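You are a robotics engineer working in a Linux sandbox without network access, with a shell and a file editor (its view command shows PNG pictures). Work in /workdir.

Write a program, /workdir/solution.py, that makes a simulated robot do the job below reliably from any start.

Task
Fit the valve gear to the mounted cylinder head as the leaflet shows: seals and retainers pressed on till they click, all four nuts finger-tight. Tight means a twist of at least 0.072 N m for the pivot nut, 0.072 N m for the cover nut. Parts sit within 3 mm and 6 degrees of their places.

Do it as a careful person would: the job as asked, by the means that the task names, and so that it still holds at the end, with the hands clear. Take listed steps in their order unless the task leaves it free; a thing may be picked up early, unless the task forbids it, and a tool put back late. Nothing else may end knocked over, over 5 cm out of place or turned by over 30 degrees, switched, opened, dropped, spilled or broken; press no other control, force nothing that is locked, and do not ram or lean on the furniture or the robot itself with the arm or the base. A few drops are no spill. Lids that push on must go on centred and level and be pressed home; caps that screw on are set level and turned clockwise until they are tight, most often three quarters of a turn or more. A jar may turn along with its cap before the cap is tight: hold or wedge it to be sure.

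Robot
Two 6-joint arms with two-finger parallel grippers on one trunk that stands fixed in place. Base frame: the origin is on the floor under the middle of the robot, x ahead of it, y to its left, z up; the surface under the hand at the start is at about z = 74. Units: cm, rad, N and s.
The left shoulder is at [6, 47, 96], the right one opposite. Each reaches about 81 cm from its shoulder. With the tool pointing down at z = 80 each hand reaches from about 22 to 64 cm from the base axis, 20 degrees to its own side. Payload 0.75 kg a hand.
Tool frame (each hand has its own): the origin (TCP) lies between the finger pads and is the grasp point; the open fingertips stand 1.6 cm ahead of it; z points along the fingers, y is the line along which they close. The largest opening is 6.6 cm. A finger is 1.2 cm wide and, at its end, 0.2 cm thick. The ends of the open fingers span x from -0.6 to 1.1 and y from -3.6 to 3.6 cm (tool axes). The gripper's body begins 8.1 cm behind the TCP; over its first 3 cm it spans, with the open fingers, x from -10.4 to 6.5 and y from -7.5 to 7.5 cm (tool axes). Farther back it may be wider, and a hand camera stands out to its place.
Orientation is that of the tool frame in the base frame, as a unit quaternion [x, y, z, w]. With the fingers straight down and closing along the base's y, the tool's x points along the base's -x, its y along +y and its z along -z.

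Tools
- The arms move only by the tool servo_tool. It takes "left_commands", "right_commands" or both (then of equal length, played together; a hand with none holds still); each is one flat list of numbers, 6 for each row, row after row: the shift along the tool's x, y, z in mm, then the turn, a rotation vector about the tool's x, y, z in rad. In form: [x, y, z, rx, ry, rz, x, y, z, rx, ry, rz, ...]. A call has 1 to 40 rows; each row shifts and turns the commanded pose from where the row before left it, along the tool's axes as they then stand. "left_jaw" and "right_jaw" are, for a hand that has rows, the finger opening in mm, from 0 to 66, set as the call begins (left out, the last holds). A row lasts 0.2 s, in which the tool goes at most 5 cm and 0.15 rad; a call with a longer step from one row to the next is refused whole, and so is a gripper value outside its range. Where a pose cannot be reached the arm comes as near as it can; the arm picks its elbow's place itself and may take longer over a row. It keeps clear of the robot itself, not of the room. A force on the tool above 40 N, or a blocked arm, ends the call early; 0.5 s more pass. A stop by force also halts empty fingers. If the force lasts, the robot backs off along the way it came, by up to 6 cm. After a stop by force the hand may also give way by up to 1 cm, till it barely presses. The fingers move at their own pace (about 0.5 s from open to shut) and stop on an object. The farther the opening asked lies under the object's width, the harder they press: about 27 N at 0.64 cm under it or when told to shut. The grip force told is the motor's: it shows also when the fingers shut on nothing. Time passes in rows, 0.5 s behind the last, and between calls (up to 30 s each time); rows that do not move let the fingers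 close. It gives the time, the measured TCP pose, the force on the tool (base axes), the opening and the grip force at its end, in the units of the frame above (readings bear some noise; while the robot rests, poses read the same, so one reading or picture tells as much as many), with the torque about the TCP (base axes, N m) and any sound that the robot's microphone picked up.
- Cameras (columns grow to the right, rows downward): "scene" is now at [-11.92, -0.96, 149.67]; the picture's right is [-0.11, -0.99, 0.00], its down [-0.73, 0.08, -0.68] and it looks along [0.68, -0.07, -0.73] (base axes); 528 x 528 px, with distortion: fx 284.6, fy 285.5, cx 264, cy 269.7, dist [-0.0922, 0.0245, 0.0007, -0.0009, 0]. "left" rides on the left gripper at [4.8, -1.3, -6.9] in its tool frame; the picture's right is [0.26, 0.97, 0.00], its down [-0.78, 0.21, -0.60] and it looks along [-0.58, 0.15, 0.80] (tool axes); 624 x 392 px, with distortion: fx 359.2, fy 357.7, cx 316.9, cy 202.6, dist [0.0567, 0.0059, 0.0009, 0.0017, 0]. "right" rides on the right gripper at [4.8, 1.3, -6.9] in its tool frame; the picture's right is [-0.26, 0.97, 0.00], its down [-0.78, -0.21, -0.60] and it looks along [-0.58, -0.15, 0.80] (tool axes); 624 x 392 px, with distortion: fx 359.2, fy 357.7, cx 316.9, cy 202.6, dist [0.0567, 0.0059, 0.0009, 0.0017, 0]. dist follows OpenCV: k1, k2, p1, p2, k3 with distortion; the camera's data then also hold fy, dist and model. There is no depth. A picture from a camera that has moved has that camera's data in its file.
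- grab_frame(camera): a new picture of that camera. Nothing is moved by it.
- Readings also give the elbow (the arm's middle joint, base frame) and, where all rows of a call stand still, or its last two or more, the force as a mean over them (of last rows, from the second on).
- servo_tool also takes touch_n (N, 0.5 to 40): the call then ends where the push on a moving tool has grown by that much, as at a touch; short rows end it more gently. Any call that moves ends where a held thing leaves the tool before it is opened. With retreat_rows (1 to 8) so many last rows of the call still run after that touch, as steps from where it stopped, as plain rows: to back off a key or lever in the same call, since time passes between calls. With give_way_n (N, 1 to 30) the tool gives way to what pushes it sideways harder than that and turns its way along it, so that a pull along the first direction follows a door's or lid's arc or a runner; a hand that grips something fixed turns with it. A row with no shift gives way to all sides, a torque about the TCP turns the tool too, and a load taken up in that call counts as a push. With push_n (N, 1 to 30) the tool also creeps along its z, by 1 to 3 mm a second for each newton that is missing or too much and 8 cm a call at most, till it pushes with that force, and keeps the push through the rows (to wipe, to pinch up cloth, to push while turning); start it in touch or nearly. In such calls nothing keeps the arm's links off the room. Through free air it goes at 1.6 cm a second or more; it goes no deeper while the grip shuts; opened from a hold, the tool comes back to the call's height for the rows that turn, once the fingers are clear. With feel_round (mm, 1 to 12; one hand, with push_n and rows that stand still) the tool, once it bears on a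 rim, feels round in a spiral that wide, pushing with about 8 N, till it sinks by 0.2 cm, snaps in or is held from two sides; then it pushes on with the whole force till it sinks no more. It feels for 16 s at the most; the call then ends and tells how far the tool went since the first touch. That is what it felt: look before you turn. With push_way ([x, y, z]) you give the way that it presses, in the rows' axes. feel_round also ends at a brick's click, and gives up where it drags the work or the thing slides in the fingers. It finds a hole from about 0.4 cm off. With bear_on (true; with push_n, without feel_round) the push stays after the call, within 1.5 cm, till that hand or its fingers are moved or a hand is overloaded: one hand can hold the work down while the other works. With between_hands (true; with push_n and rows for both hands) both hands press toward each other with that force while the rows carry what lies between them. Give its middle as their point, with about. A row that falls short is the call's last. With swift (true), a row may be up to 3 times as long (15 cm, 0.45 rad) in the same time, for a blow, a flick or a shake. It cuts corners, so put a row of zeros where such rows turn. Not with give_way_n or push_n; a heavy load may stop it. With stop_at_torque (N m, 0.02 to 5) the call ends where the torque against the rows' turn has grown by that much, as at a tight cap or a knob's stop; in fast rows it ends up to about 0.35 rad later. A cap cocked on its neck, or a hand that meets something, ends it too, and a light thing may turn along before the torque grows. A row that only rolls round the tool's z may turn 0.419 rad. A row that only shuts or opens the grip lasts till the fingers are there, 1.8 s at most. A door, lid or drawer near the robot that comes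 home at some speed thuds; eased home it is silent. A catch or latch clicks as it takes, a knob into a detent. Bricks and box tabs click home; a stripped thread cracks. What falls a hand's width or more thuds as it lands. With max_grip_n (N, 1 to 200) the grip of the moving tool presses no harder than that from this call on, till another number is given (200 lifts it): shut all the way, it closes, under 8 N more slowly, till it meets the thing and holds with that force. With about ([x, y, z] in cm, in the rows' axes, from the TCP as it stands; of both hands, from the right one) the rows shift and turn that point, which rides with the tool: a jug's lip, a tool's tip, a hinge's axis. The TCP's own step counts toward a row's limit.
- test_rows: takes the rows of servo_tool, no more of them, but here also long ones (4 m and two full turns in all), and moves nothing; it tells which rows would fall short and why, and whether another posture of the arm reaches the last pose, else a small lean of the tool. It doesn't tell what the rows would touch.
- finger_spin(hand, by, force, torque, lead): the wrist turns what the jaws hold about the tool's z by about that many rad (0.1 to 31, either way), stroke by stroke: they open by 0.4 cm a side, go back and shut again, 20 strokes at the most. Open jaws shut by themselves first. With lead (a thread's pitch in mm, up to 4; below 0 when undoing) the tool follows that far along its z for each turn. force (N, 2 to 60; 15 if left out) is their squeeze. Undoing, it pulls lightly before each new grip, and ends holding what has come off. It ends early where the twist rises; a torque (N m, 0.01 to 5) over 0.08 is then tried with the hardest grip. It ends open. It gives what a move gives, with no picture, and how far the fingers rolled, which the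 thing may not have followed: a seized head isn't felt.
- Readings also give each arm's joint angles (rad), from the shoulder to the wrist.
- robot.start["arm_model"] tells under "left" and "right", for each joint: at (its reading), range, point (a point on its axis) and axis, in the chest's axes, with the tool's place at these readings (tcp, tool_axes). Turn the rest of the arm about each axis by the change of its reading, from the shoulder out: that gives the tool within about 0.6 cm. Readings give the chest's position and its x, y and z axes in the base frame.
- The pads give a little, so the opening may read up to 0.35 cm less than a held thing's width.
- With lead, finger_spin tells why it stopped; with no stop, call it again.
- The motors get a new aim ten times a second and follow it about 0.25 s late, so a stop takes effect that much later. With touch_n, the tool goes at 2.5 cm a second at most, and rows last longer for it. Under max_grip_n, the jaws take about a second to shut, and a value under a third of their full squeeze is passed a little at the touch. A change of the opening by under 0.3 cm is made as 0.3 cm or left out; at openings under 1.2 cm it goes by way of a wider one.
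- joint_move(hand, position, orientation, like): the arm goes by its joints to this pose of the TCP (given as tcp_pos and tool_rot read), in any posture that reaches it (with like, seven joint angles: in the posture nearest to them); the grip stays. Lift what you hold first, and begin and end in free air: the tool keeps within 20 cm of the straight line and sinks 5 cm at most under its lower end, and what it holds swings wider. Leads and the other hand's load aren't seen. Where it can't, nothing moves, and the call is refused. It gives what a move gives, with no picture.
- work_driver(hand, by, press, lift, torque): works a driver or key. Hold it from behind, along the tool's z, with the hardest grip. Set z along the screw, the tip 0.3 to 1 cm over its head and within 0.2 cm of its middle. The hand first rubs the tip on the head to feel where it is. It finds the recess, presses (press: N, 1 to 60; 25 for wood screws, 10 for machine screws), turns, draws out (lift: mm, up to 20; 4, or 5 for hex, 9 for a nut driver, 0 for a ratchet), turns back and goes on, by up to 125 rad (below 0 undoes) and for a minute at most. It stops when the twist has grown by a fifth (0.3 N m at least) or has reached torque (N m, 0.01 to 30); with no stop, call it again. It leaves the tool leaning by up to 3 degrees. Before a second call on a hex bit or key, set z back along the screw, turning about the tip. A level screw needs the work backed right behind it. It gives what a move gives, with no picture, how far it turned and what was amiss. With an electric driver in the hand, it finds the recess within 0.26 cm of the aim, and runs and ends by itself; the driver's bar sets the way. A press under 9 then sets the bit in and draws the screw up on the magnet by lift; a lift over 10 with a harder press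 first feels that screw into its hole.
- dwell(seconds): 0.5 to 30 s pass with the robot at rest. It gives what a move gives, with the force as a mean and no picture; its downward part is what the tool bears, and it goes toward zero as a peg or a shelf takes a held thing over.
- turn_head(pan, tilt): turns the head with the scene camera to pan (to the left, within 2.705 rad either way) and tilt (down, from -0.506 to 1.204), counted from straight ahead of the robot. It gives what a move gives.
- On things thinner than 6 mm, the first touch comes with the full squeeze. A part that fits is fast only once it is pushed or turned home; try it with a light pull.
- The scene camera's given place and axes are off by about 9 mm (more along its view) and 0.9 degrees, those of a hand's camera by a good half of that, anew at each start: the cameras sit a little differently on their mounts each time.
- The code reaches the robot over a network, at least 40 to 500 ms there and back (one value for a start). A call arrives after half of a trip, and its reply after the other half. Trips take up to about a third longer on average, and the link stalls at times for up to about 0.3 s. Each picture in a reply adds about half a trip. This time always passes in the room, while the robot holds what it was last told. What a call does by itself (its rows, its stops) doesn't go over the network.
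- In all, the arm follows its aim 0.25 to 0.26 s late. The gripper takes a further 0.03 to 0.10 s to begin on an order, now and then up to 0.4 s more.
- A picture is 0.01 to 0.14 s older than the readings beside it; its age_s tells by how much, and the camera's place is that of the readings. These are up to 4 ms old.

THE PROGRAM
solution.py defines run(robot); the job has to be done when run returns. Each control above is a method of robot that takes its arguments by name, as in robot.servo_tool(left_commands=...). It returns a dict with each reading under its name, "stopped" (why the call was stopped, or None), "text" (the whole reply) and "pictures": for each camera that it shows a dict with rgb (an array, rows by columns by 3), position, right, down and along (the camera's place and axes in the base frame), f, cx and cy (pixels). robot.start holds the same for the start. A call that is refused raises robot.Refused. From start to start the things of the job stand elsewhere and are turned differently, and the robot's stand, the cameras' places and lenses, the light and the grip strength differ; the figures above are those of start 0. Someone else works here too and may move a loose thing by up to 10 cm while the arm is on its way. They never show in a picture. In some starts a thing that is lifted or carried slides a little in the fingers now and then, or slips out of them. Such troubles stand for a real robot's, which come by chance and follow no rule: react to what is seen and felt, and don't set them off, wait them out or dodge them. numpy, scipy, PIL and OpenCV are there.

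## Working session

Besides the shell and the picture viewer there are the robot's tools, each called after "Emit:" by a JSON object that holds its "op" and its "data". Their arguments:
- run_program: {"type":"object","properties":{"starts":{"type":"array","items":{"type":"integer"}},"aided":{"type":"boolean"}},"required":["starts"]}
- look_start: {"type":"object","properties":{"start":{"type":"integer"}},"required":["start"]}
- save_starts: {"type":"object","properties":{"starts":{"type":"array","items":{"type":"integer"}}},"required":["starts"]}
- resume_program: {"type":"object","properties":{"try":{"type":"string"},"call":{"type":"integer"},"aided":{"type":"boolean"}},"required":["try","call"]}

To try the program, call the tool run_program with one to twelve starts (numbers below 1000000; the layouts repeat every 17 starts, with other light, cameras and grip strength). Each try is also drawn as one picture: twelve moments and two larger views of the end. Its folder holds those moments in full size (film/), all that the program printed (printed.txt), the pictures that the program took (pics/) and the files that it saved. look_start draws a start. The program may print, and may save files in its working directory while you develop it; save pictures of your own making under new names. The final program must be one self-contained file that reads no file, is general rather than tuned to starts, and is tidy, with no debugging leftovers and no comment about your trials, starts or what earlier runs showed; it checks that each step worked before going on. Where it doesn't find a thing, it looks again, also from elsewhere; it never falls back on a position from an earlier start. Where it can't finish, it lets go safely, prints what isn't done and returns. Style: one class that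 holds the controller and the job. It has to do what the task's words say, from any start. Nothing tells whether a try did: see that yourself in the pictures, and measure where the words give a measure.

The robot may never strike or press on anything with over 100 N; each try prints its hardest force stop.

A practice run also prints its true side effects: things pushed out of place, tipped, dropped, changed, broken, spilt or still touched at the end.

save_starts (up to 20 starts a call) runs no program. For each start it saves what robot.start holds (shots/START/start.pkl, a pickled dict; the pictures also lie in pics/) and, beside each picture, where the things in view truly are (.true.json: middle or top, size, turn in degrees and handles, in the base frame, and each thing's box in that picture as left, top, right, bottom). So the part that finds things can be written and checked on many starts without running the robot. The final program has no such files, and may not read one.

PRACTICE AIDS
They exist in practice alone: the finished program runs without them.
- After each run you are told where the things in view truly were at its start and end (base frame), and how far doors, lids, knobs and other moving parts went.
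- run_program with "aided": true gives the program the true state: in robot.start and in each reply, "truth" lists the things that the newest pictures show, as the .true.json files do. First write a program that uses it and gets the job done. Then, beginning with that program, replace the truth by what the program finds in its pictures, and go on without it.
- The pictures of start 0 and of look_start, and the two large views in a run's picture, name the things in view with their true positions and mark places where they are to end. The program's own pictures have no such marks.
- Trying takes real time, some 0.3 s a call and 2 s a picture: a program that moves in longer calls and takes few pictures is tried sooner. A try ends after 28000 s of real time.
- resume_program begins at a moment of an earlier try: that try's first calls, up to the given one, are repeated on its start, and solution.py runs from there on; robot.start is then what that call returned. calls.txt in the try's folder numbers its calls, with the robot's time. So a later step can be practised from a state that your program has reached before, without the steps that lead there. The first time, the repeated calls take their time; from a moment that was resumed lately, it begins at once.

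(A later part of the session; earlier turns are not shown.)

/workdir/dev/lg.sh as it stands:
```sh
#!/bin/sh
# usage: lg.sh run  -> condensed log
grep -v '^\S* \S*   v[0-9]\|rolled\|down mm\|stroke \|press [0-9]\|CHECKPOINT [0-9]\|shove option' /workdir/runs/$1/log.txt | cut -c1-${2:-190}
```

```bash
cd /workdir && cat src/c_parts.py; echo == 89; sh dev/lg.sh 047_start89 170 | grep -A75 "PLAN gasket" | head -75
```

```text
# ------------------------------------------------------------ the hand, the head, the parts

def box(x0, x1, half, z0, z1, y=0.0, edges="lhs"):
    return prism(rounded(x0, x1, half) + [0, y], z0, z1, edges=edges)


def slab(first, second, edges="lhs"):
    """A bar along x between two cross sections, each (x, half width, bottom, top)."""
    return solid(*([(x, w, z0), (x, -w, z0), (x, -w, z1), (x, w, z1)] for x, w, z0, z1 in (first, second)), edges=edges)


@functools.lru_cache(maxsize=200)
def fingers_form(opening, whole=False):
    """What a hand's camera sees of the fingers at an opening, in the tool's frame; whole, all of the hand."""
    sections = [(1.6, -0.56, 0.56, 0.0, 0.16), (-2.6, -0.58, 1.43, 0.4, 2.0), (-4.3, -1.1, 2.5, 0.45, 3.0),
                (-8.1, -1.5, 2.5, 0.45, 3.2)]
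    if whole:
        sections[1:] = [(0.8, -0.63, 0.7, 0.05, 0.45), (-4.0, -2.22, 1.8, 0.45, 2.4), (-4.6, -2.4, 2.5, 0.45, 3.0),
                        (-8.1, -2.8, 2.5, 0.45, 3.2)]
    solids = []
    for side in (1, -1):
        rings = [[(x, side * (opening / 2 + y), z) for x, y in ((x0, y0), (x1, y0), (x1, y1), (x0, y1))]
                 for z, x0, x1, y0, y1 in sections]
        solids += [solid(rings[k], rings[k + 1], edges="" if k else "ls") for k in range(len(rings) - 1)]
    if whole:
        solids += [box(-2.9, 2.6, 7.6, -11.1, -8.1), box(2.6, 6.5, 2.4, -9.3, -6.5), box(-10.4, -1.8, 3.5, -14.5, -10.2),
                   box(-2.8, 2.8, 2.9, -22, -11.1)]
    return shape(solids, 0.12)


@functools.lru_cache(maxsize=10)
def hand_cloud(opening):
    return cloud_of(fingers_form(opening, True), 1.5)


def trunk_gap(tool, opening):
    """How far a hand keeps from the robot's own trunk."""
    x, _, z = apply(tool, hand_cloud(min(math.ceil(opening), 6.6))).T
    return np.maximum(x - TRUNK[0], z - TRUNK[1]).min()


def head_form():
    """The cylinder head; x points to its back, and its origin lies on the table under the cover studs."""
    wall = rounded(-5.01, 5.01, 5.11, 2.02, 3)
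    solids = [box(-6.05, 6.85, 7.45, 0, 0.95), prism(rounded(-5.61, 5.83, 6.11, 2.43, 3), 0.95, 7.27, edges="h"),
              prism(wall, 7.7, 8.3, [post(0.42, 7.7, 8.3, 2.8, y, edges="h") for y in (2.2, -2.2)], edges="l"),
              prism(wall, 8.3, 9.3, [rounded(-4.39, 4.39, 4.49, 1.46, 3)], edges="hs"), post(0.84, 8.3, 9.3, 2.4)]
    for side in (1, -1):
        solids += [post(0.9, 7.7, 9.3, 0, 5.7 * side), post(0.8, 8.3, 8.6, -2.3, 2.2 * side),
                   post(0.85, 8.3, 9.3, 0.4, 2.2 * side), post(0.52, 9.3, 12.14, 0.4, 2.2 * side),
                   post(0.32, 8.6, 11.06, -2.3, 2.2 * side), post(0.36, 9.3, 15.0, 0, 5.7 * side, edges="ls")]
        for x, y, radius, low, high, top in ((0, 5.7, 0.39, 15.0, 16.0, 0.31), (0.4, 2.2, 0.38, 12.14, 14.0, 0.3),
                                             (-2.3, 2.2, 0.26, 11.06, 12.3, 0.18)):
            solids += [post(radius, low, high - 0.1, x, y * side, edges="s"),
                       post(radius, high - 0.1, high, x, y * side, top, edges="hs")]
        solids += [prism(circle(0.55, x, 6.5 * side, 6), 0.95, 1.33) for x in (-5.07, 5.92)]
    return shape(solids, 0.2)


def stand_form(rods=()):
    """The wooden stand, with push rods in the holes at these y."""
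    block = prism(rounded(-1.6, 1.6, 4.0), 0, 3.4, [circle(0.36, 0, y) for y in (2, -2)])
    return shape([block] + [post(0.3, 3.4, 11.15, 0, y) for y in rods], 0.2)


def part_forms():
    """Each part stands on its origin, turned as it goes on the head."""
    holes = [circle(radius, x, y) for y in (2.2, -2.2) for radius, x in ((0.586, 0), (0.352, 2.4))]
    rim, pipe = rounded(-5.0, 5.0, 5.1, 2.0, 3), circle(0.4, 0, 6.28, 12)
    return {
        "seal": shape([post(0.645, 0, 0.9, bore=0.345)]),
        "spring": shape([post(1.125, 0, 3.0, bore=0.85)]),
        "retainer": shape([post(1.18, 0.45, 0.9, bore=0.3), post(0.8, 0, 0.45, bore=0.3)]),
        "plate": shape([prism(rounded(-1.05, 3.27, 3.3, 0.8), 0, 0.2, holes, "hs"), box(0.44, 2.77, 0.67, 0.2, 1.55)], 0.12),
        "rod": shape([post(0.3, 0.15, 10.75)], 0.2),
        "rocker": shape([post(0.85, 0, 0.89, bore=0.52), post(0.715, 0.28, 0.745, 2.4),
                         slab((-0.5, 0.67, 0.25, 0.86), (-3.21, 0.4, 0.26, 0.735), "hs"),
                         slab((0.5, 0.66, 0.25, 0.86), (2.4, 0.6, 0.38, 0.78), "s"),
                         post(0.715, 0.745, 1.0, 2.4, top=0.46, edges="hs"), post(0.7, 0, 0.28, 2.4, bore=0.42, edges="ls")], 0.1),
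        "pivot nut": shape([prism(circle(0.81, sides=6), 0, 1.2, [circle(0.405)])], 0.1),
        "gasket": shape([prism(rim, 0, 0.2, [rounded(-4.315, 4.315, 4.42, 1.37, 3)])]
                        + [post(0.89, 0, 0.2, 0, y, bore=0.455) for y in (5.7, -5.7)], 0.2),
        "cover": shape([prism(rim, 0, 5.17), prism(rim, 5.17, 5.59, edges="hs", top=rounded(-4.54, 4.54, 4.63, 1.55, 3)),
                        box(-2.87, 2.87, 0.89, 5.59, 7.0),
                        solid(np.c_[np.full(12, 2.87), pipe], np.c_[np.full(12, 4.3), pipe], edges="hs")]
                       + [post(0.9, 0, 5.5, 0, y, bore=0.42) for y in (5.7, -5.7)], 0.2),
        "cover nut": shape([prism(circle(0.755, sides=6), 0.12, 1.0, [circle(0.405)]), post(0.9, 0, 0.12, bore=0.405)], 0.1),
        "stand": stand_form(),
        "rack": stand_form((2, -2)),
        "sticks": shape([box(x - 0.4, x + 0.4, 5.92, 0, 0.8) for x in (-2.68, 2.68)], 0.2),
        "leaflet": shape([prism(rounded(-9.65, -9.4, 21), 0, 26.5, top=rounded(5.0, 5.25, 21))], 1.0),
        "head": head_form()}


def cloud_of(form, gap=0.3):
    """Points all over a shape's sides and tops, for keeping the hand clear of it."""
    points = []
    for body in form.solids:
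        step = gap * (5 if body.radius > 20 else 1.6 if body.radius > 6 else 1)
        points += [row[:3] for row in edge_samples(body, gap, "lh")]
        after_low, after_high, lid = np.roll(body.low, -1, 0), np.roll(body.high, -1, 0), body.high.mean(0)
        for a, b, c, d in zip(body.low, after_low, body.high, after_high):
            across = np.linspace(0, 1, int(norm(b - a) / step) + 1, endpoint=False)[:, None]
            low, high = a + (b - a) * across, c + (d - c) * across
            side = [low + (high - low) * share for share in np.linspace(0, 1, int(norm(c - a) / step) + 2)]
            top = [high + (lid - high) * share for share in np.linspace(0, 1, int(norm(lid - c) / step) + 2)]
            spots = np.vstack(side + top)
            for hole in body.holes:
                spots = spots[(spots @ hole.normals[:-2].T - hole.offsets[:-2]).max(1) > 0]
            points += list(spots)
    points = np.array(points)
    return points[np.unique(np.round(points / (0.6 * gap)), axis=0, return_index=True)[1]]


# The turn after which a thing looks the same; 0 for a round one.
PERIOD = {name: angle * DEG for angle, names in ((0, ("seal", "spring", "retainer", "rod")), (60, ("pivot nut", "cover nut")),
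                                                 (180, ("gasket", "stand", "sticks")),
                                                 (360, ("plate", "rocker", "cover", "rack", "head", "leaflet")))
          for name in names}

# The turns about its x axis, in degrees, after which a part that has toppled comes to rest.
TOPPLED = {"seal": (90,), "spring": (90,), "retainer": (180, 90), "plate": (180, 153, -153), "rod": (90,),
           "rocker": (90, -90, 180), "pivot nut": (90,), "cover nut": (180, 105)}
TWO_ENDED = ("seal", "spring", "rod", "pivot nut")


def stances_of(name, form, toppled):
    """The poses in which a thing can lie on the bench, with its middle over the origin."""
    stances = []
    for angle in (0,) * (name != "rod") + TOPPLED.get(name, ()) * toppled:
        axes = turn([angle * DEG, 0, 0])
        height = 0.5 * (name == "gasket") - (form.corners @ axes[2]).min()
        stances.append(pose([*-(axes @ form.centre)[:2], height], axes=axes))
    return stances


def middle_of(thing):
    return apply(thing.pose, thing.form.centre)


def has_toppled(thing):
    return not thing.seat and lean_of(thing.pose) > 1


def grips_of(name):
    """Where a part is taken: (x, y, height of the fingertips, heading of the hand, width, cost)."""
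    both = (0, math.pi)
    if name == "plate":
        along = [(1.6, 0.7, 0, 0.0), (1.6, 0.7, math.pi, 0.0), (2.55, 0.9, 0, 0.3), (2.85, 1.2, 0, 1.0)]
        across = [(0.0, 0.7, 0.0), (0.55, 1.15, 1.0)]
        return ([(x, 0, z, way, 1.34, cost) for x, z, way, cost in along]
                + [(1.6, y * side, z, side * math.pi / 2, 2.33, cost) for y, z, cost in across for side in (1, -1)])
    if name == "rocker":
        return [(0, 0, 0.22, way, 1.7, 0.0) for way in both]
    if name == "gasket":
        corners = [(side * 3.0 + 1.6 * math.cos(a), -3.1 + 1.6 * math.sin(a), a + math.pi / 2)
                   for side, angles in ((1, (-15, -45, -75)), (-1, (-105, -135, -165))) for a in np.array(angles) * DEG]
        sides = [(x, -4.76, 0.0) for x in (-2.3, 2.3)] + [(-4.66, y, math.pi / 2) for y in (-2.3, 0, 2.3)]
        return [(x, y, -0.1, heading + way, 0.67, cost) for spots, cost in ((sides, 0.0), (corners, 0.4))
                for x, y, heading in spots for way in both]
    if name == "cover":
        return [(x, 0, 6.1, way, 2.2, 0.3 * abs(x)) for x in (-1.8, 0, 1.8) for way in both]
    height, width = {"seal": (0.25, 1.3), "spring": (1.9, 2.3), "retainer": (0.28, 2.4), "rod": (9.0, 0.6),
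                     "pivot nut": (0.35, 1.4), "cover nut": (0.42, 1.3)}[name]
    return [(0, 0, height, 30 * DEG, width, 0.0)]


def pinches_of(name):
    """Where a toppled part can be pinched: (point, the line along which the fingers close, width)."""
    if name == "rocker":
        return [([0, 0, 0.45], level(math.pi / 2), 1.7), ([0, 0, 0.45], UP, 0.9)]
    if name == "plate":
        return [([1.11, 0, 0.1], level(0), 4.3)]
    height, width = {"seal": (0.45, 1.3), "spring": (1.5, 2.3), "retainer": (0.68, 2.4), "pivot nut": (0.6, 1.6),
                     "cover nut": (0.45, 1.65)}[name]
    return [([0, 0, height], level(angle * DEG), width) for angle in range(0, 180, 20)]


def hand_pose(spot, heading, tilt, over):
    """The tool's pose with its fingertips at the spot."""
    axes = tool_axes(heading, tilt, over)
    return pose(np.array(spot, float) - 1.6 * axes[:, 2], axes=axes)


def pressing_pose(spot, head, axes, z):
    """The tool's pose with its fingertips' lowest corners on a part that stands at this height over its seat."""
    corner = np.array([np.clip(-4 * axes[2, 0], -0.5, 0.5), 0, 1.6])
    return pose(apply(head, [*spot.place[:2, 3], z + PRESSED[spot.name][0]]) - axes @ corner, axes=axes)


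def stroke_pose(spot, head, z, heading, tilt, over):
    """The tool's pose for turning a nut that stands at z: low on its flats, yet clear of what lies under them."""
    floor = spot.place[2, 3] if spot.name == "pivot nut" else z
    middle = apply(head, [*spot.place[:2, 3], max(z + 0.2, floor + 0.42 + 0.35 * math.sin(tilt))])
    return hand_pose(middle + 0.4 * math.sin(tilt) * level(heading), heading, tilt, over)


def seat(name, base, x, y, z, gates, leave, sway=0.0):
    """A part's place on a base, the heights at which it meets a stud's tip, a step or a hole, and where to let go.

    Where the camera cannot line the part up well, the hand sways by so much on the way down.
    """
    return Record(name=name, base=base, place=pose([x, y, z]), gates=gates, entry=gates[0], leave=leave, sway=sway,
                  period=0 if "nut" in name else PERIOD[name], part=None, efforts=0, done=False)


def assembly(head):
    """The leaflet's seats in their order."""
    pair, one = (2.2, -2.2), (0,)
    steps = [("seal", -2.3, pair, 8.9, [12.3], 11.7), ("spring", -2.3, pair, 8.4, [12.3], 8.9),
             ("retainer", -2.3, pair, 11.1, [12.3], 11.7), ("plate", 0.4, one, 9.3, [14.0, 12.14], 9.6),
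             ("rod", 2.8, pair, 1.5, [9.5, 8.4], 2.0), ("rocker", 0.4, pair, 12.14, [14.0], 12.3),
             ("pivot nut", 0.4, pair, 13.05, [14.0], 13.8), ("gasket", 0, one, 9.3, [16.0], 9.6),
             ("cover", 0, one, 9.5, [16.0], 9.7), ("cover nut", 0, (5.7, -5.7), 15.1, [16.0], 15.8)]
    return [seat(name, head, x, y, *heights) for name, x, ys, *heights in steps for y in ys]


SQUEEZE = {"gasket": 6.0}
EARS = np.array([[0, 5.7, 0], [0, -5.7, 0]])
PITCH = 0.125

# The parts that click home: their height, and the opening at which both fingertips stand on them.
PRESSED = {"seal": (0.9, 0.92), "retainer": (0.9, 1.3)}

# Each tint's range of greenness, blueness and brightness against the bench.
TINTS = {"green": ((0.22, 9), (0.2, 9), (-9, 9)), "blue": ((-0.25, 0.2), (0.68, 9), (-9, 9)),
         "red": ((-9, -0.2), (-9, 9), (-9, 9)), "brass": ((0.075, 0.3), (-9, 0.5), (-0.9, 9)),
         "steel": ((-0.05, 0.07), (0.17, 0.7), (-0.9, 9)), "black": ((-0.12, 0.15), (-0.1, 0.7), (-9, -0.7)),
         "cork": ((-0.06, 0.1), (-0.6, -0.04), (0.1, 9)), "wood": ((-0.04, 0.09), (-0.15, 0.17), (0.1, 9)),
         "bench": ((-0.05, 0.05), (-0.17, 0.17), (-0.8, 0.35))}

# What can be found on the bench: its tint, the least share of it that has the tint, and how well its edges usually fit.
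LOOKS = {"cover": ("red", 0.5, 0.68), "gasket": ("cork", 0.25, 0.88), "sticks": ("wood", 0.3, 0.8),
         "rack": ("wood", 0.25, 0.78), "plate": ("brass", 0.5, 0.87), "rocker": ("steel", 0.35, 0.69),
         "spring": ("blue", 0.4, 0.77), "retainer": ("steel", 0.7, 0.73), "cover nut": ("brass", 0.3, 0.77),
         "pivot nut": ("black", 0.18, 0.86), "seal": ("green", 0.3, 0.79), "rod": ("steel", 0.4, 0.8)}
SURE, SEEN = 0.72, 0.67  # what a find needs on the bench, and on its seat
BIG = ("cover", "gasket", "sticks", "rack")
SMALL = [name for name in LOOKS if name not in BIG]

# The solids, with their tints, that tell which way round a thing lies.
MARKS = {"cover": [(3, "steel")], "rocker": [(4, "brass")], "gasket": [(1, "cork"), (2, "cork")]}


def usual_score(name, place):
    """How well a thing's edges usually fit; black or thin ones show fewer of them when they lie on their side."""
    dim = name in ("pivot nut", "rod") and lean_of(place) > 1
    return (LOOKS[name][2] if name in LOOKS else 0.68) * (0.82 if dim else 1)
== 89
2518 #999 PLAN gasket [56.39 -9.07] right t40 A c5.0 at[ 3.4 -4.6] h21>16 
2545 #1012 gripped gasket 0.65 19.6
2566 #1023     over 16.00 mm [1.  0.6] z 16.06 deg [ 2.8 -0.2  0.2] F [-5. -8.  0.] w 0.62 TRUE [-0.1 -0.1 16.1] yaw 1 tilt 6
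2572 #1026     past mm [-3.4  0.1] z 16.04 deg [3.  6.5 1.7] F [-3. -5.  3.] w 0.62 TRUE [-0.1  0.1 15.9] yaw 2 tilt 9
2577 #1028 TROUBLE the gasket does not go on
2577 #1028 CHECKPOINT t04 call 1028
2598 #1037 PLAN gasket [ 53.6  -12.74] right t35 A c3.7 at[-4.7 -2.3] h61>91 
2618 #1046 gripped gasket 0.62 14.4
2634 #1056     over 16.00 mm [0.5 1.1] z 16.53 deg [ 0.3 -0.2  0. ] F [ 6.  6. -1.] w 0.62 TRUE [ 0.2  0.2 16.6] yaw 0 tilt 1
2638 #1059     past mm [0.8 0.5] z 15.96 deg [ 0.2 -5.7 -0.2] F [3. 3. 4.] w 0.62 TRUE [ 0.2  0.1 16. ] yaw -1 tilt 6
2641 #1061 TROUBLE the gasket does not go on
2641 #1061 CHECKPOINT t05 call 1061
2659 #1070 PLAN gasket [ 53.54 -12.66] right t35 A c4.5 at[-4.7 -2.3] h75>90 
2673 #1078 gripped gasket 0.62 17.2
2686 #1085     over 16.00 mm [0.1 0.4] z 16.3 deg [-0.  -0.1  0.1] F [-10. -10.  -0.] w 0.62 TRUE [ 0.1  0.1 16.4] yaw 0 tilt 0
2690 #1088     past mm [0.3 0.8] z 16.1 deg [ 1.5 -3.9  0.5] F [2. 2. 3.] w 0.62 TRUE [ 0.2  0.1 16. ] yaw 0 tilt 4
2697 #1091     over 16.00 mm [-0.2  0.5] z 16.32 deg [0.2 0.1 0.1] F [-10. -10.  -1.] w 0.62 TRUE [ 0.   0.3 16.3] yaw 0 tilt 0
2701 #1094     past mm [0.3 1.8] z 16.19 deg [ 0.2 -0.5  0.1] F [10. 10.  1.] w 0.62 TRUE [ 0.2  0.3 16.2] yaw 0 tilt 1
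2706 #1097     over 16.00 mm [ 0.1 -0.2] z 16.17 deg [-0.3  0.1  0.1] F [13. 11.  0.] w 0.62 TRUE [ 0.2  0.2 16.2] yaw -1 tilt 0
2712 #1100     past mm [1.8 2.1] z 15.75 deg [ 0.6 -0.1 -1.1] F [ 9.  9. -2.] w 0.62 TRUE [ 0.2  0.3 17.3] yaw 0 tilt 2
2721 #1106     over 16.00 mm [0.8 1.1] z 16.43 deg [ 0.2 -0.5 -0. ] F [12. 11. -0.] w 0.62 TRUE [ 0.2  0.5 16.5] yaw -1 tilt 1
2725 #1109     past mm [1.2 2.5] z 16.42 deg [ 1.5 -6.8 -0.1] F [13. 11.  0.] w 0.62 TRUE [ 0.2  0.5 16.2] yaw 0 tilt 7
2728 #1111 TROUBLE the gasket does not go on
2728 #1111 CHECKPOINT t06 call 1111
2747 #1120 PLAN gasket [ 53.57 -12.59] right t35 A c6.0 at[-4.7 -2.3] h76>90 
2764 #1130 gripped gasket 0.7 7.2
2775 #1136     over 16.00 mm [ 0.3 -0.2] z 16.29 deg [-0.   0.3 -0.2] F [-0. -1.  1.] w 0.7 TRUE [ 0.1  0.  16.4] yaw 0 tilt 0
2779 #1139     past mm [-0.2  2.6] z 16.36 deg [ 2.7 -6.2  1. ] F [2. 2. 3.] w 0.68 TRUE [ 0.2  0.2 16.1] yaw -1 tilt 7
2782 #1141 TROUBLE the gasket does not go on
2782 #1141 CHECKPOINT t07 call 1141
2800 #1150 PLAN gasket [ 53.58 -12.58] right t35 A c6.0 at[-2.3 -4.8] h-29>1 
2820 #1160 gripped gasket 0.62 21.1
2833 #1166     over 16.00 mm [-0.2 -0.4] z 16.27 deg [-0.2  0.2 -0.1] F [ 6. 11.  0.] w 0.62 TRUE [ 0.   0.  16.4] yaw 0 tilt 1
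2838 #1169     past mm [-0.1 -0.3] z 15.38 deg [-0.1 -0.6  0. ] F [ 9. 13.  0.] w 0.62 TRUE [ 0.   0.  15.5] yaw 0 tilt 0
2846 #1173 TROUBLE a pose is out of reach
2846 #1173 CHECKPOINT t08 call 1173
2870 #1182 PLAN gasket [ 53.59 -12.57] right t45 B c6.8 at[-4.7  2.3] h16>90 
2891 #1192 gripped gasket 0.6 7.9
2913 #1199     over 16.00 mm [-0.1 -0.2] z 16.41 deg [-0.1 -0.1  0. ] F [10. 10. -1.] w 0.6 TRUE [ 0.1  0.  16.4] yaw 180 tilt 1
2916 #1202     past mm [-0.5 -0.2] z 16.06 deg [-1.8 -4.5 -0. ] F [1. 1. 2.] w 0.6 TRUE [ 0.1  0.  15.8] yaw 180 tilt 5
2919 #1204 TROUBLE the gasket does not go on
2919 #1204 CHECKPOINT t09 call 1204
2942 #1214    finds [('gasket', 1.04, 0), ('sticks', 0.59, 0), ('cover nut', 0.99, 0)]
2942 #1214 explored right 64.31 {}
2942 #1214 PLAN gasket [35.48 -7.98] left t0 B c2.0 at[-4.7  2.3] h17>91 
2972 #1226 gripped gasket 0.0 26.4
2973 #1227 TROUBLE the fingers missed the gasket
2973 #1227 CHECKPOINT t10 call 1227
2985 #1231    finds [('cover nut', 0.96, 0), ('cover nut', 0.82, 0)]
2985 #1231 explored left 69.22 {'gasket': 1}
2994 #1233    finds [('cover nut', 1.11, 0), ('cover nut', 1.05, 0), ('cover nut', 0.68, 0)]
2994 #1233 explored left 46.92 {'gasket': 1}
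2998 #1235    finds [('sticks', 1.1, 0), ('cover nut', 1.1, 0), ('cover nut', 1.08, 0), ('cover nut', 0.72, 0)]
2998 #1235 explored left 35.96 {'gasket': 1}
3004 #1237    finds [('sticks', 1.07, 0)]
3004 #1237 explored left 28.37 {'gasket': 1}
3008 #1239    finds [('cover nut', 1.09, 0), ('cover nut', 1.02, 0), ('cover nut', 0.74, 0)]
3008 #1239 explored left 23.16 {'gasket': 1}
3018 #1241    finds []
3018 #1241 explored left 20.8 {'gasket': 1}
3021 #1243    finds []
3021 #1243 explored left 833.9 {'gasket': 1}
3032 #1245    finds [('sticks', 1.04, 0), ('cover nut', 1.06, 0)]
3032 #1245 explored left 728.72 {'gasket': 1}
3044 #1247    finds [('cover', 0.6, 0)]
3044 #1247 explored left 656.37 {'gasket': 1}
3057 #1250    finds [('cover nut', 1.02, 0), ('cover nut', 0.94, 0), ('cover nut', 0.82, 0), ('cover nut', 0.73, 0)]
3057 #1250 explored left 584.27 {'gasket': 1}
3066 #1252    finds []
3066 #1252 explored left 519.11 {'gasket': 1}
3075 #1255    finds [('sticks', 0.92, 0), ('cover nut', 1.06, 0), ('cover nut', 0.64, 0)]
3075 #1255 explored right 433.63 {'gasket': 1}
3085 #1257    finds [('sticks', 1.06, 0), ('cover nut', 1.05, 0)]
3085 #1257 explored right 375.99 {'gasket': 1}
3094 #1259    finds [('sticks', 1.01, 0)]
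```

```bash
cd /workdir && ls runs | tr '\n' ' ' | cut -c1-1500; echo; for r in runs/04[0-7]_* runs/03[5-9]_*; do [ -f $r/log.txt ] || continue; awk -v R=$(basename $r) '/PLAN gasket/{g=1; print R, $3,$4,$5,$6,$7,$8,$9,$10,$11,$12,$13,$14} /PLAN cover|DONE gasket/{g=0} g&&/past/{print "     ", $0} g&&/TROUBLE/{print "     ", $0}' $r/log.txt | sed 's/F \[[^]]*\]//; s/  */ /g' | cut -c1-130 | uniq -f3 | head -24; done
```

```text
010_start0 011_start0 012_start0 013_start0 014_start0 014_start1 014_start10 014_start3 014_start5 014_start8 015_start0 016_start1 016_start12 016_start14 016_start2 016_start21 016_start26 016_start3 016_start7 017_start12 018_start12 019_start19 019_start20 019_start22 019_start23 019_start28 019_start29 019_start30 019_start34 020_start29 021_start30 022_start30 023_start19 023_start23 023_start29 023_start30 024_start23 025_start29 026_start29 027_start4 028_start36 028_start37 028_start39 028_start43 028_start44 028_start47 028_start50 028_start51 029_start1 029_start14 029_start4 029_start5 030_start1 031_start1 032_start0 032_start11 032_start12 032_start3 033_start11 033_start19 033_start27 034_start0 035_start0 036_start51 037_start51 038_start51 039_start51 040_start44 041_start39 042_start39 043_start39 044_start68 045_start69 045_start70 045_start71 045_start72 045_start73 045_start75 045_start76 045_start77 045_start81 045_start82 045_start83 045_start84 046_start72 047_start85 047_start86 047_start87 047_start88 047_start89 047_start90 047_start91 047_start92 047_start93 047_start94 047_start95 047_start96 

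040_start44 PLAN gasket [ 58.07 -28.18] right t45 B c7.1 at[-4.7 -2.3] h91>90
 1868 #1016 TROUBLE the gasket has left the fingers
041_start39 PLAN gasket [ 54.13 -30.61] right t5 A c1.4 at[-4.7 0. ]
 1434 #665 TROUBLE the fingers missed the gasket
041_start39 PLAN gasket [ 54.09 -30.6 ] right t0 B c1.6 at[-2.3 -4.8]
 1482 #688 past mm [-0.9 -0.7] z 15.5 deg [-0.8 -0.5 0.1] w 0.59 TRUE [ 0. 0. 15.5] yaw 180 tilt 1
045_start69 PLAN gasket [54.31 4. ] left t20 A c9.9 at[ 3.4 -4.6]
 1614 #742 past mm [0.6 0.6] z 15.62 deg [ 0.4 -1.1 0.3] w 0.65 TRUE [ 0. 0. 15.8] yaw 0 tilt 0
045_start70 PLAN gasket [ 57.26 -20.16] right t35 B c6.0 at[ 4.5 -3.5]
 2270 #1013 past mm [0.9 0.4] z 15.51 deg [ 1.1 -2.4 0.2] w 0.6 TRUE [ 0.1 0. 15.3] yaw 0 tilt 5
045_start73 PLAN gasket [ 54.18 -30.73] right t0 B c1.9 at[-4.7 -2.3] h100>-90
 1754 #663 TROUBLE the gasket lies otherwise than it seemed from afar
045_start73 PLAN gasket [ 54.1 -30.76] right t10 A c2.3 at[-3.4 -4.6] h-5>165
 1800 #684 past mm [-0.9 -0.7] z 15.88 deg [ 0.3 -6.7 0.1] w 0.63 TRUE [ 0. -0.1 16. ] yaw 180 tilt 7
 1802 #686 TROUBLE the gasket does not go on
045_start73 PLAN gasket [ 48.23 -29.05] right t0 A c2.0 at[-4.1 -4.2] h-105>135
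 1852 #706 TROUBLE the gasket has left the fingers
045_start73 PLAN gasket [ 48.69 -28.42] right t0 A c2.0 at[-4.1 -4.2] h-110>135
 1908 #733 past mm [ 0.7 -0.2] z 15.47 deg [0.3 0.1 0. ] w 0.74 TRUE [ 0.2 0. 15.5] yaw 180 tilt 0
045_start75 PLAN gasket [ 52.98 -28.98] right t0 B c3.3 at[-4.7 -2.3] h-85>-90
 2126 #859 TROUBLE the fingers missed the gasket
045_start75 PLAN gasket [ 53.22 -28.98] right t0 A c3.4 at[-4.7 -2.3] h-85>90
 2178 #883 past mm [0.5 0.4] z 15.22 deg [-0. 0.1 0.1] w 0.59 TRUE [ 0.2 0. 15.3] yaw 180 tilt 1
 2202 #894 TROUBLE the arm was stopped on its way
045_start77 PLAN gasket [ 58.92 -20.16] right t20 A c3.6 at[-4.7 -2.3] h85>91
 1897 #829 past mm [0.1 0. ] z 15.48 deg [ 0.2 0.2 -0.2] w 0.62 TRUE [ 0.1 0. 15.5] yaw 0 tilt 0
045_start81 PLAN gasket [ 52.78 -12.41] right t30 A c4.1 at[-4.7 -2.3] h87>90
 1659 #750 past mm [-0.7 -1.1] z 15.25 deg [-0.1 -0.1 0.1] w 0.62 TRUE [ 0.1 -0.1 15.3] yaw 0 tilt 0
045_start82 PLAN gasket [ 56.14 -40.93] right t0 B c1.9 at[-4.7 -2.3] h94>-90
 3237 #1212 past mm [-0.3 -0.1] z 15.48 deg [-2.5 0.1 0.2] w 0.61 TRUE [ 0.1 0. 15.6] yaw 180 tilt 0
045_start84 PLAN gasket [ 58.71 -24.33] right t25 A c3.3 at[-4.7 -2.3] h89>91
 2120 #967 past mm [-0.7 -0.8] z 15.31 deg [ 0.1 -2.3 -0.6] w 0.64 TRUE [ 0. 0. 15.4] yaw 0 tilt 2
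 2210 #992 TROUBLE the gasket is caught where no hand can take it
047_start85 PLAN gasket [ 46.75 -26.88] right t0 B c1.9 at[-4.7 -2.3] h-92>-90
 1482 #696 past mm [0.7 0.5] z 15.9 deg [ 1.2 -2.9 -0.2] w 0.59 TRUE [ 0.2 0.1 15.9] yaw 0 tilt 3
 1490 #702 past mm [-0. -0.3] z 15.53 deg [ 0.1 -0.2 -0. ] w 0.59 TRUE [ 0.1 0. 15.6] yaw 0 tilt 0
047_start86 PLAN gasket [54.05 3.96] left t10 B c3.6 at[ 3.4 -4.6] h15>15
 2081 #824 TROUBLE the fingers missed the gasket
047_start86 PLAN gasket [53.85 3.63] left t5 A c3.5 at[-4.7 2.3] h-91>-90 
 2145 #847 past mm [-0.2 -0.3] z 15.44 deg [-0.1 -0.1 0.2] w 0.59 TRUE [ 0.1 0. 15.5] yaw 0 tilt 0
047_start87 PLAN gasket [ 57.34 -19.92] right t35 A c8.1 at[ 4.5 -3.5]
 2054 #964 past mm [-1.5 -1.6] z 15.6 deg [-2. -6.1 0.6] w 0.68 TRUE [-0.3 -0.3 16.5] yaw -1 tilt 18
047_start88 PLAN gasket [57.64 -9.63] right t40 A c5.0 at[-4.7 -2.3] h91>89 
 2624 #1302 past mm [ 0.5 -0.7] z 15.87 deg [ 0.2 -0.4 -0. ] w 0.64 TRUE [ 0.2 -0.1 16. ] yaw 0 tilt 0
 2633 #1308 past mm [-0.1 -0.1] z 15.33 deg [-0.1 -0.3 0.1] w 0.64 TRUE [ 0.1 0. 15.4] yaw 0 tilt 0
 2654 #1316 TROUBLE the gasket is caught where no hand can take it
047_start89 PLAN gasket [56.39 -9.07] right t40 A c5.0 at[ 3.4 -4.6] h21>16
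 2572 #1026 past mm [-3.4 0.1] z 16.04 deg [3. 6.5 1.7] w 0.62 TRUE [-0.1 0.1 15.9] yaw 2 tilt 9
 2577 #1028 TROUBLE the gasket does not go on
047_start89 PLAN gasket [ 53.6 -12.74] right t35 A c3.7 at[-4.7 -2.3] h61>91
 2638 #1059 past mm [0.8 0.5] z 15.96 deg [ 0.2 -5.7 -0.2] w 0.62 TRUE [ 0.2 0.1 16. ] yaw -1 tilt 6
 2641 #1061 TROUBLE the gasket does not go on
047_start89 PLAN gasket [ 53.54 -12.66] right t35 A c4.5 at[-4.7 -2.3] h75>90
 2690 #1088 past mm [0.3 0.8] z 16.1 deg [ 1.5 -3.9 0.5] w 0.62 TRUE [ 0.2 0.1 16. ] yaw 0 tilt 4
 2701 #1094 past mm [0.3 1.8] z 16.19 deg [ 0.2 -0.5 0.1] w 0.62 TRUE [ 0.2 0.3 16.2] yaw 0 tilt 1
 2712 #1100 past mm [1.8 2.1] z 15.75 deg [ 0.6 -0.1 -1.1] w 0.62 TRUE [ 0.2 0.3 17.3] yaw 0 tilt 2
 2725 #1109 past mm [1.2 2.5] z 16.42 deg [ 1.5 -6.8 -0.1] w 0.62 TRUE [ 0.2 0.5 16.2] yaw 0 tilt 7
 2728 #1111 TROUBLE the gasket does not go on
047_start89 PLAN gasket [ 53.57 -12.59] right t35 A c6.0 at[-4.7 -2.3] h76>90
 2779 #1139 past mm [-0.2 2.6] z 16.36 deg [ 2.7 -6.2 1. ] w 0.68 TRUE [ 0.2 0.2 16.1] yaw -1 tilt 7
 2782 #1141 TROUBLE the gasket does not go on
047_start89 PLAN gasket [ 53.58 -12.58] right t35 A c6.0 at[-2.3 -4.8] h-29>1
 2838 #1169 past mm [-0.1 -0.3] z 15.38 deg [-0.1 -0.6 0. ] w 0.62 TRUE [ 0. 0. 15.5] yaw 0 tilt 0
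 2846 #1173 TROUBLE a pose is out of reach
047_start89 PLAN gasket [ 53.59 -12.57] right t45 B c6.8 at[-4.7 2.3] h16>90
 2916 #1202 past mm [-0.5 -0.2] z 16.06 deg [-1.8 -4.5 -0. ] w 0.6 TRUE [ 0.1 0. 15.8] yaw 180 tilt 5
 2919 #1204 TROUBLE the gasket does not go on
047_start89 PLAN gasket [35.48 -7.98] left t0 B c2.0 at[-4.7 2.3] h17>91 
 2973 #1227 TROUBLE the fingers missed the gasket
 3137 #1272 TROUBLE the gasket is nowhere to be seen
047_start90 PLAN gasket [ 54.2 -30.66] right t0 B c1.9 at[-4.7 -2.3] h101>-90
 1578 #753 TROUBLE the gasket lies otherwise than it seemed from afar
047_start90 PLAN gasket [ 54.17 -30.63] right t5 A c2.3 at[-4.1 -4.2] h-35>135
 1617 #774 past mm [-0.9 0.1] z 15.81 deg [ 1.7 -1.7 0.7] w 0.75 TRUE [ 0.1 -0.1 15.9] yaw 180 tilt 4
 1625 #781 past mm [-0.6 -0. ] z 15.68 deg [2.7 1.8 0.6] w 0.75 TRUE [ 0.1 -0.1 15.7] yaw 180 tilt 3
 1628 #783 TROUBLE the gasket does not go on
047_start90 PLAN gasket [ 48.23 -28.97] right t0 B c2.0 at[-4.1 -4.2] h75>-45
 1668 #805 TROUBLE the fingers missed the gasket
047_start90 PLAN gasket [ 48.37 -28.85] right t0 A c2.7 at[-4.5 -3.5] h-136>105
 1726 #827 past mm [-1. -0.6] z 15.24 deg [-0.3 -0.4 0.4] w 0.66 TRUE [ 0. -0.1 15.4] yaw 180 tilt 1
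047_start91 PLAN gasket [57.92 0.86] left t30 A c3.6 at[-4.7 2.3] h-92>-90 
 1456 #688 TROUBLE the gasket lies otherwise than it seemed from afar
047_start91 PLAN gasket [57.87 0.74] left t40 A c6.7 at[-4.5 -3.5] h-72>-75 
 1467 #692 TROUBLE the gasket lies otherwise than it seemed from afar
047_start91 PLAN gasket [57.88 0.73] left t45 A c8.6 at[-4.5 -3.5] h-70>-75 
 1500 #713 past mm [-0.2 -0. ] z 15.29 deg [0.2 0.1 0.2] w 0.74 TRUE [ 0.1 0.1 15.4] yaw 0 tilt 0
047_start92 PLAN gasket [ 52.98 -28.99] right t0 B c2.6 at[-4.7 -2.3] h-85>-90
 1857 #952 past mm [ 0.3 -0.7] z 15.53 deg [-0.1 0.3 0.1] w 0.6 TRUE [ 0.1 -0.1 15.6] yaw 0 tilt 1
047_start95 PLAN gasket [ 57.96 -27.98] right t5 A c3.1 at[-4.7 -2.3] h90>90
 1820 #912 past mm [ 0.1 -0.6] z 15.27 deg [-0.6 0.3 0. ] w 0.59 TRUE [ 0.1 0. 15.3] yaw 0 tilt 1
047_start96 PLAN gasket [ 48.36 -18.14] right t10 A c2.5 at[-4.7 -2.3] h-90>90
 1759 #746 past mm [-1. -0.8] z 15.36 deg [ 0.3 -0.5 -0.1] w 0.59 TRUE [ 0. 0. 15.4] yaw 180 tilt 1
036_start51 PLAN gasket [ 46.71 -26.82] right t0 A c1.3 at[-4.7 0. ]
 1544 #715 past mm [-0.5 2.2] z 15.27 deg [ 1.9 0.4 -0.1] w 0.58 TRUE [-0.1 0.2 16.7] yaw 0 tilt 14
037_start51 PLAN gasket [ 46.71 -26.82] right t0 A c1.9 at[-4.7 -2.3] h88>90
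 1529 #717 past mm [-0.6 0.3] z 15.54 deg [ 0.3 -0.3 -0.1] w 0.61 TRUE [ 0.1 0.1 15.6] yaw 0 tilt 0
 1539 #725 past mm [0.1 0.1] z 15.64 deg [ 0.2 -0.5 0.1] w 0.61 TRUE [ 0.1 0. 15.7] yaw 0 tilt 0
 1547 #732 past mm [ 0. -0.9] z 15.45 deg [ 0. -0.1 -0. ] w 0.61 TRUE [ 0.1 -0.1 15.5] yaw 0 tilt 0
 1556 #740 past mm [-1.1 0.3] z 15.39 deg [ 0. -0.2 0.1] w 0.61 TRUE [ 0. 0.1 15.5] yaw 0 tilt 0
 1565 #746 past mm [-0.2 -0.3] z 15.52 deg [ 0. -0.5 0. ] w 0.61 TRUE [ 0.1 0. 15.6] yaw 0 tilt 0
 1574 #753 past mm [-0.3 0. ] z 15.4 deg [ 0.1 -0.2 0.1] w 0.61 TRUE [ 0.1 0. 15.5] yaw 0 tilt 0
 1585 #760 past mm [0.5 0.1] z 15.51 deg [ 0.1 -0.4 -0. ] w 0.61 TRUE [ 0.2 0.1 15.6] yaw 0 tilt 0
 1594 #766 past mm [-0.1 -0.2] z 15.73 deg [ 0.7 -0.1 0.1] w 0.61 TRUE [ 0.1 0. 15.7] yaw 0 tilt 1
 1607 #772 past mm [-0.4 0.4] z 16.6 deg [ 2.9 -6.9 0.7] w 0.61 TRUE [ 0.1 0.1 16.3] yaw 0 tilt 8
 1622 #779 past mm [-1.7 -0.6] z 15.9 deg [ 0.1 -5.8 0.7] w 0.61 TRUE [ 0. 0. 16.] yaw 0 tilt 7
 1638 #786 past mm [-0.3 -0.1] z 15.19 deg [-0.2 1.3 0.1] w 0.61 TRUE [ 0.1 0. 15.2] yaw 0 tilt 2
 1650 #797 past mm [-1.4 -0.6] z 15.8 deg [-0.7 -7.3 0.3] w 0.61 TRUE [ 0. 0. 15.9] yaw 0 tilt 8
038_start51 PLAN gasket [ 46.71 -26.82] right t0 A c1.9 at[-4.7 -2.3] h88>90
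 1528 #716 past mm [-1. -0.6] z 15.65 deg [ 1.5 -3.2 -0. ] w 0.58 TRUE [ 0. 0. 15.6] yaw 0 tilt 3
 1540 #725 past mm [-0.9 -0.7] z 15.85 deg [ 1.1 -4.2 0. ] w 0.54 TRUE [ 0. 0. 15.8] yaw 0 tilt 4
 1550 #731 past mm [-0.8 -0.9] z 15.34 deg [ 0.7 -2.1 0.6] w 0.58 TRUE [ 0.1 -0.1 15.4] yaw 0 tilt 4
 1563 #740 past mm [-4.7 -3.5] z 15.81 deg [ -0.1 -15.2 0.6] w 0.58 TRUE [-0.4 -0.4 16. ] yaw 0 tilt 18
039_start51 PLAN gasket [ 46.71 -26.82] right t0 A c1.9 at[-4.7 -2.3] h88>90
 1530 #717 past mm [-1.2 -0.7] z 15.87 deg [ 0.5 -5.2 0.2] w 0.61 TRUE [ 0. 0. 15.9] yaw 0 tilt 5
 1541 #727 past mm [-0.4 -0.7] z 15.83 deg [ 0. -4.4 0. ] w 0.61 TRUE [ 0.1 0. 15.9] yaw 0 tilt 4
 1553 #736 past mm [-0.7 -0.4] z 15.83 deg [ 0.2 -3.2 -0. ] w 0.61 TRUE [ 0.1 0. 15.9] yaw 0 tilt 3
 1555 #738 TROUBLE the gasket does not go on
039_start51 PLAN gasket [ 47.35 -23.37] right t0 B c2.2 at[-4.7 -2.3] h-30>-90
 1610 #766 past mm [-0.9 -0.6] z 15.44 deg [ 1.5 -2.8 0.1] w 0.61 TRUE [ 0. 0. 15.4] yaw 180 tilt 3
```

```bash
cd /workdir && grep -A28 "PLAN gasket" runs/047_start88/log.txt | cut -c1-210 | head -34; grep -A22 "PLAN gasket" runs/047_start87/log.txt | cut -c1-210 | head -24
```

```text
2587 #1283 PLAN gasket [57.64 -9.63] right t40 A c5.0 at[-4.7 -2.3] h91>89 
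2598 #1286   v202 gasket score 0.84 len 409 sur 0.7 mm [ 2.2 -0.8 -0.1] deg [-4.  -0.1 -0.1]
2598 #1286   v202 head score 0.82 len 298 sur 1.7 mm [ 1.1 -2.3  1.2] deg [-0.1  0.  -0.5]
2598 #1286   v202 sticks score 0.74 len 162 sur 0.9 mm [ 0.4  0.9 -0.5] deg [ 0.1 -0.3 -0.3]
2601 #1288   v203 gasket score 0.83 len 326 sur 0.3 mm [-0.1  0.2 -0.2] deg [-0.1  0.  -0. ]
2601 #1288   v203 sticks score 0.72 len 146 sur 3.2 mm [ 0.7  1.2 -1.5] deg [ 0.2 -0.8  0.2]
2607 #1293 gripped gasket 0.64 18.1
2612 #1296   v204 gasket score 0.63 len 232 sur 3.0 mm [-0.1 -2.7  0.3] deg [-0.  -1.2 -0.8]
2612 #1296     rolled score 0.70 len 224 [ 0.8 -4.5  1.4] [ 0.2 -2.2 -3. ]
2612 #1296   v204 head score 0.87 len 193 sur 1.0 mm [-0.7  0.2  0.3] deg [-0.2  0.2  0.1]
2617 #1298   v205 gasket score 0.78 len 227 sur 2.0 mm [ 0.5  0.6 -0.7] deg [-0.7 -0.5 -0.5]
2617 #1298     rolled score 0.79 len 226 [ 0.6  0.8 -0.8] [-0.7 -0.5 -0.5]
2617 #1298   v205 head score 0.83 len 217 sur 1.6 mm [0.2 0.9 0.5] deg [-0.2  0.2  0. ]
2619 #1299     over 16.00 mm [-0.3 -0.5] z 16.16 deg [-0.2  0.4  0.1] F [-6. -4. -0.] w 0.64 TRUE [ 0.1 -0.1 16.2] yaw 0 tilt 0
2624 #1302   v206 gasket score 0.79 len 223 sur 0.3 mm [-0.   0.1  0.3] deg [ 0.2 -0.3  0.1]
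2624 #1302     rolled score 0.79 len 223 [-0.   0.1  0.3] [ 0.2 -0.3  0.1]
2624 #1302   v206 head score 0.83 len 234 sur 1.4 mm [0.3 0.7 0.6] deg [-0.1  0.1  0. ]
2624 #1302     past mm [ 0.5 -0.7] z 15.87 deg [ 0.2 -0.4 -0. ] F [6. 4. 3.] w 0.64 TRUE [ 0.2 -0.1 16. ] yaw 0 tilt 0
2626 #1304   v207 gasket score 0.78 len 224 sur 0.1 mm [-0.   0.1 -0. ] deg [-0.   0.   0.1]
2626 #1304     rolled score 0.78 len 227 [-0.   0.1 -0.1] [-0.   0.   0.1]
2626 #1304   v207 head score 0.84 len 217 sur 1.0 mm [ 0.1  0.6 -0.3] deg [-0.2  0.3  0. ]
2628 #1305     over 16.00 mm [ 0.5 -0.1] z 16.13 deg [-0.1  0.1  0.2] F [-8. -7. -0.] w 0.64 TRUE [ 0.1 -0.1 16.1] yaw 0 tilt 0
2633 #1308   v208 gasket score 0.83 len 195 sur 0.6 mm [-0.   0.   0.5] deg [ 0.1 -0.6 -0.1]
2633 #1308     rolled score 0.80 len 217 [-0.   0.   0.5] [ 0.1 -0.6 -0.1]
2633 #1308   v208 head score 0.83 len 231 sur 1.5 mm [0.4 0.7 0.5] deg [-0.1  0.2  0.1]
2633 #1308     past mm [-0.1 -0.1] z 15.33 deg [-0.1 -0.3  0.1] F [ 8.  8. -1.] w 0.64 TRUE [ 0.1  0.  15.4] yaw 0 tilt 0
2636 #1310   v209 gasket score 0.78 len 222 sur 0.3 mm [ 0.  -0.1 -0.1] deg [0.  0.2 0.1]
2636 #1310     rolled score 0.78 len 222 [ 0.  -0.1 -0.1] [0.  0.2 0.1]
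2636 #1310   v209 head score 0.85 len 210 sur 1.3 mm [0.  0.4 0.6] deg [-0.2  0.2  0.1]
2012 #940 PLAN gasket [ 57.34 -19.92] right t35 A c8.1 at[ 4.5 -3.5] h79>75 
2026 #943   v137 gasket score 0.87 len 252 sur 2.1 mm [-2.2 -2.8  2.5] deg [-2.5 -0.6 -1.6]
2026 #943   v137 head score 0.78 len 313 sur 1.8 mm [-1.7 -2.   0.4] deg [ 0.1  0.4 -0.4]
2026 #943   v137 sticks score 0.70 len 200 sur 1.9 mm [-0.   2.3 -1.6] deg [-0.1 -0.  -0.6]
2029 #945   v138 gasket score 0.89 len 173 sur 0.5 mm [ 0.   0.3 -0.1] deg [-0.2 -0.  -0.3]
2029 #945   v138 sticks score 0.70 len 171 sur 1.2 mm [-0.4 -0.5 -0.5] deg [-0.1  0.4  0.2]
2038 #952 gripped gasket 0.7 6.4
2044 #955   v139 gasket score 0.86 len 85 sur 2.5 mm [-0.   0.1  1.2] deg [-0.5 -2.1  0.4]
2044 #955     rolled score 0.87 len 85 [0.1 0.6 1. ] [-0.5 -2.2  0.6]
2044 #955   v139 head score 0.82 len 76 sur 1.3 mm [ 0.  -0.3  0.2] deg [-0.2  0.5  0. ]
2046 #957   v140 gasket score 0.87 len 83 sur 0.3 mm [ 0.   0.2 -0.1] deg [-0.1  0.  -0.1]
2046 #957     rolled score 0.87 len 83 [ 0.1  0.3 -0.1] [-0.1  0.  -0.1]
2046 #957   v140 head score 0.79 len 95 sur 1.5 mm [ 0.  -0.1  0.5] deg [-0.1  0.6  0. ]
2052 #961     over 16.00 mm [-0.7  0.4] z 15.91 deg [ 0.   0.3 -0.1] F [2. 2. 2.] w 0.7 TRUE [ 0.  -0.2 16.1] yaw 0 tilt 1
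2054 #964   v141 gasket score 0.64 len 78 sur 2.3 mm [-0.3 -0.8  2.1] deg [-2.1 -1.5 -0.1]
2054 #964     rolled score 0.74 len 52 [-0.2 -0.5  5.5] [-1.7 -6.3  0.2]
2054 #964   v141 head score 0.76 len 121 sur 1.9 mm [0.2 0.2 1. ] deg [-0.2  0.4 -0.1]
2054 #964     past mm [-1.5 -1.6] z 15.6 deg [-2.  -6.1  0.6] F [-7. -6.  0.] w 0.68 TRUE [-0.3 -0.3 16.5] yaw -1 tilt 18
2060 #966   v142 gasket score 0.65 len 58 sur 3.3 mm [-1.5 -2.3 -1.4] deg [-2.   0.8 -1.9]
2060 #966   v142 gasket score 0.66 len 59 sur 2.5 mm [-1.4 -1.9 -1.8] deg [-2.2  0.9 -1.9]
2060 #966   v142 gasket score 0.67 len 51 sur 2.2 mm [-1.4 -3.  -0.6] deg [-1.4 -0.5 -1.5]
2060 #966     rolled score 0.79 len 52 [-2.  -4.4  6.4] [-4.9 -8.1 -2.4]
2060 #966   v142 head score 0.73 len 106 sur 2.0 mm [0.4 0.7 0.3] deg [-0.2  0.4 -0.4]
```

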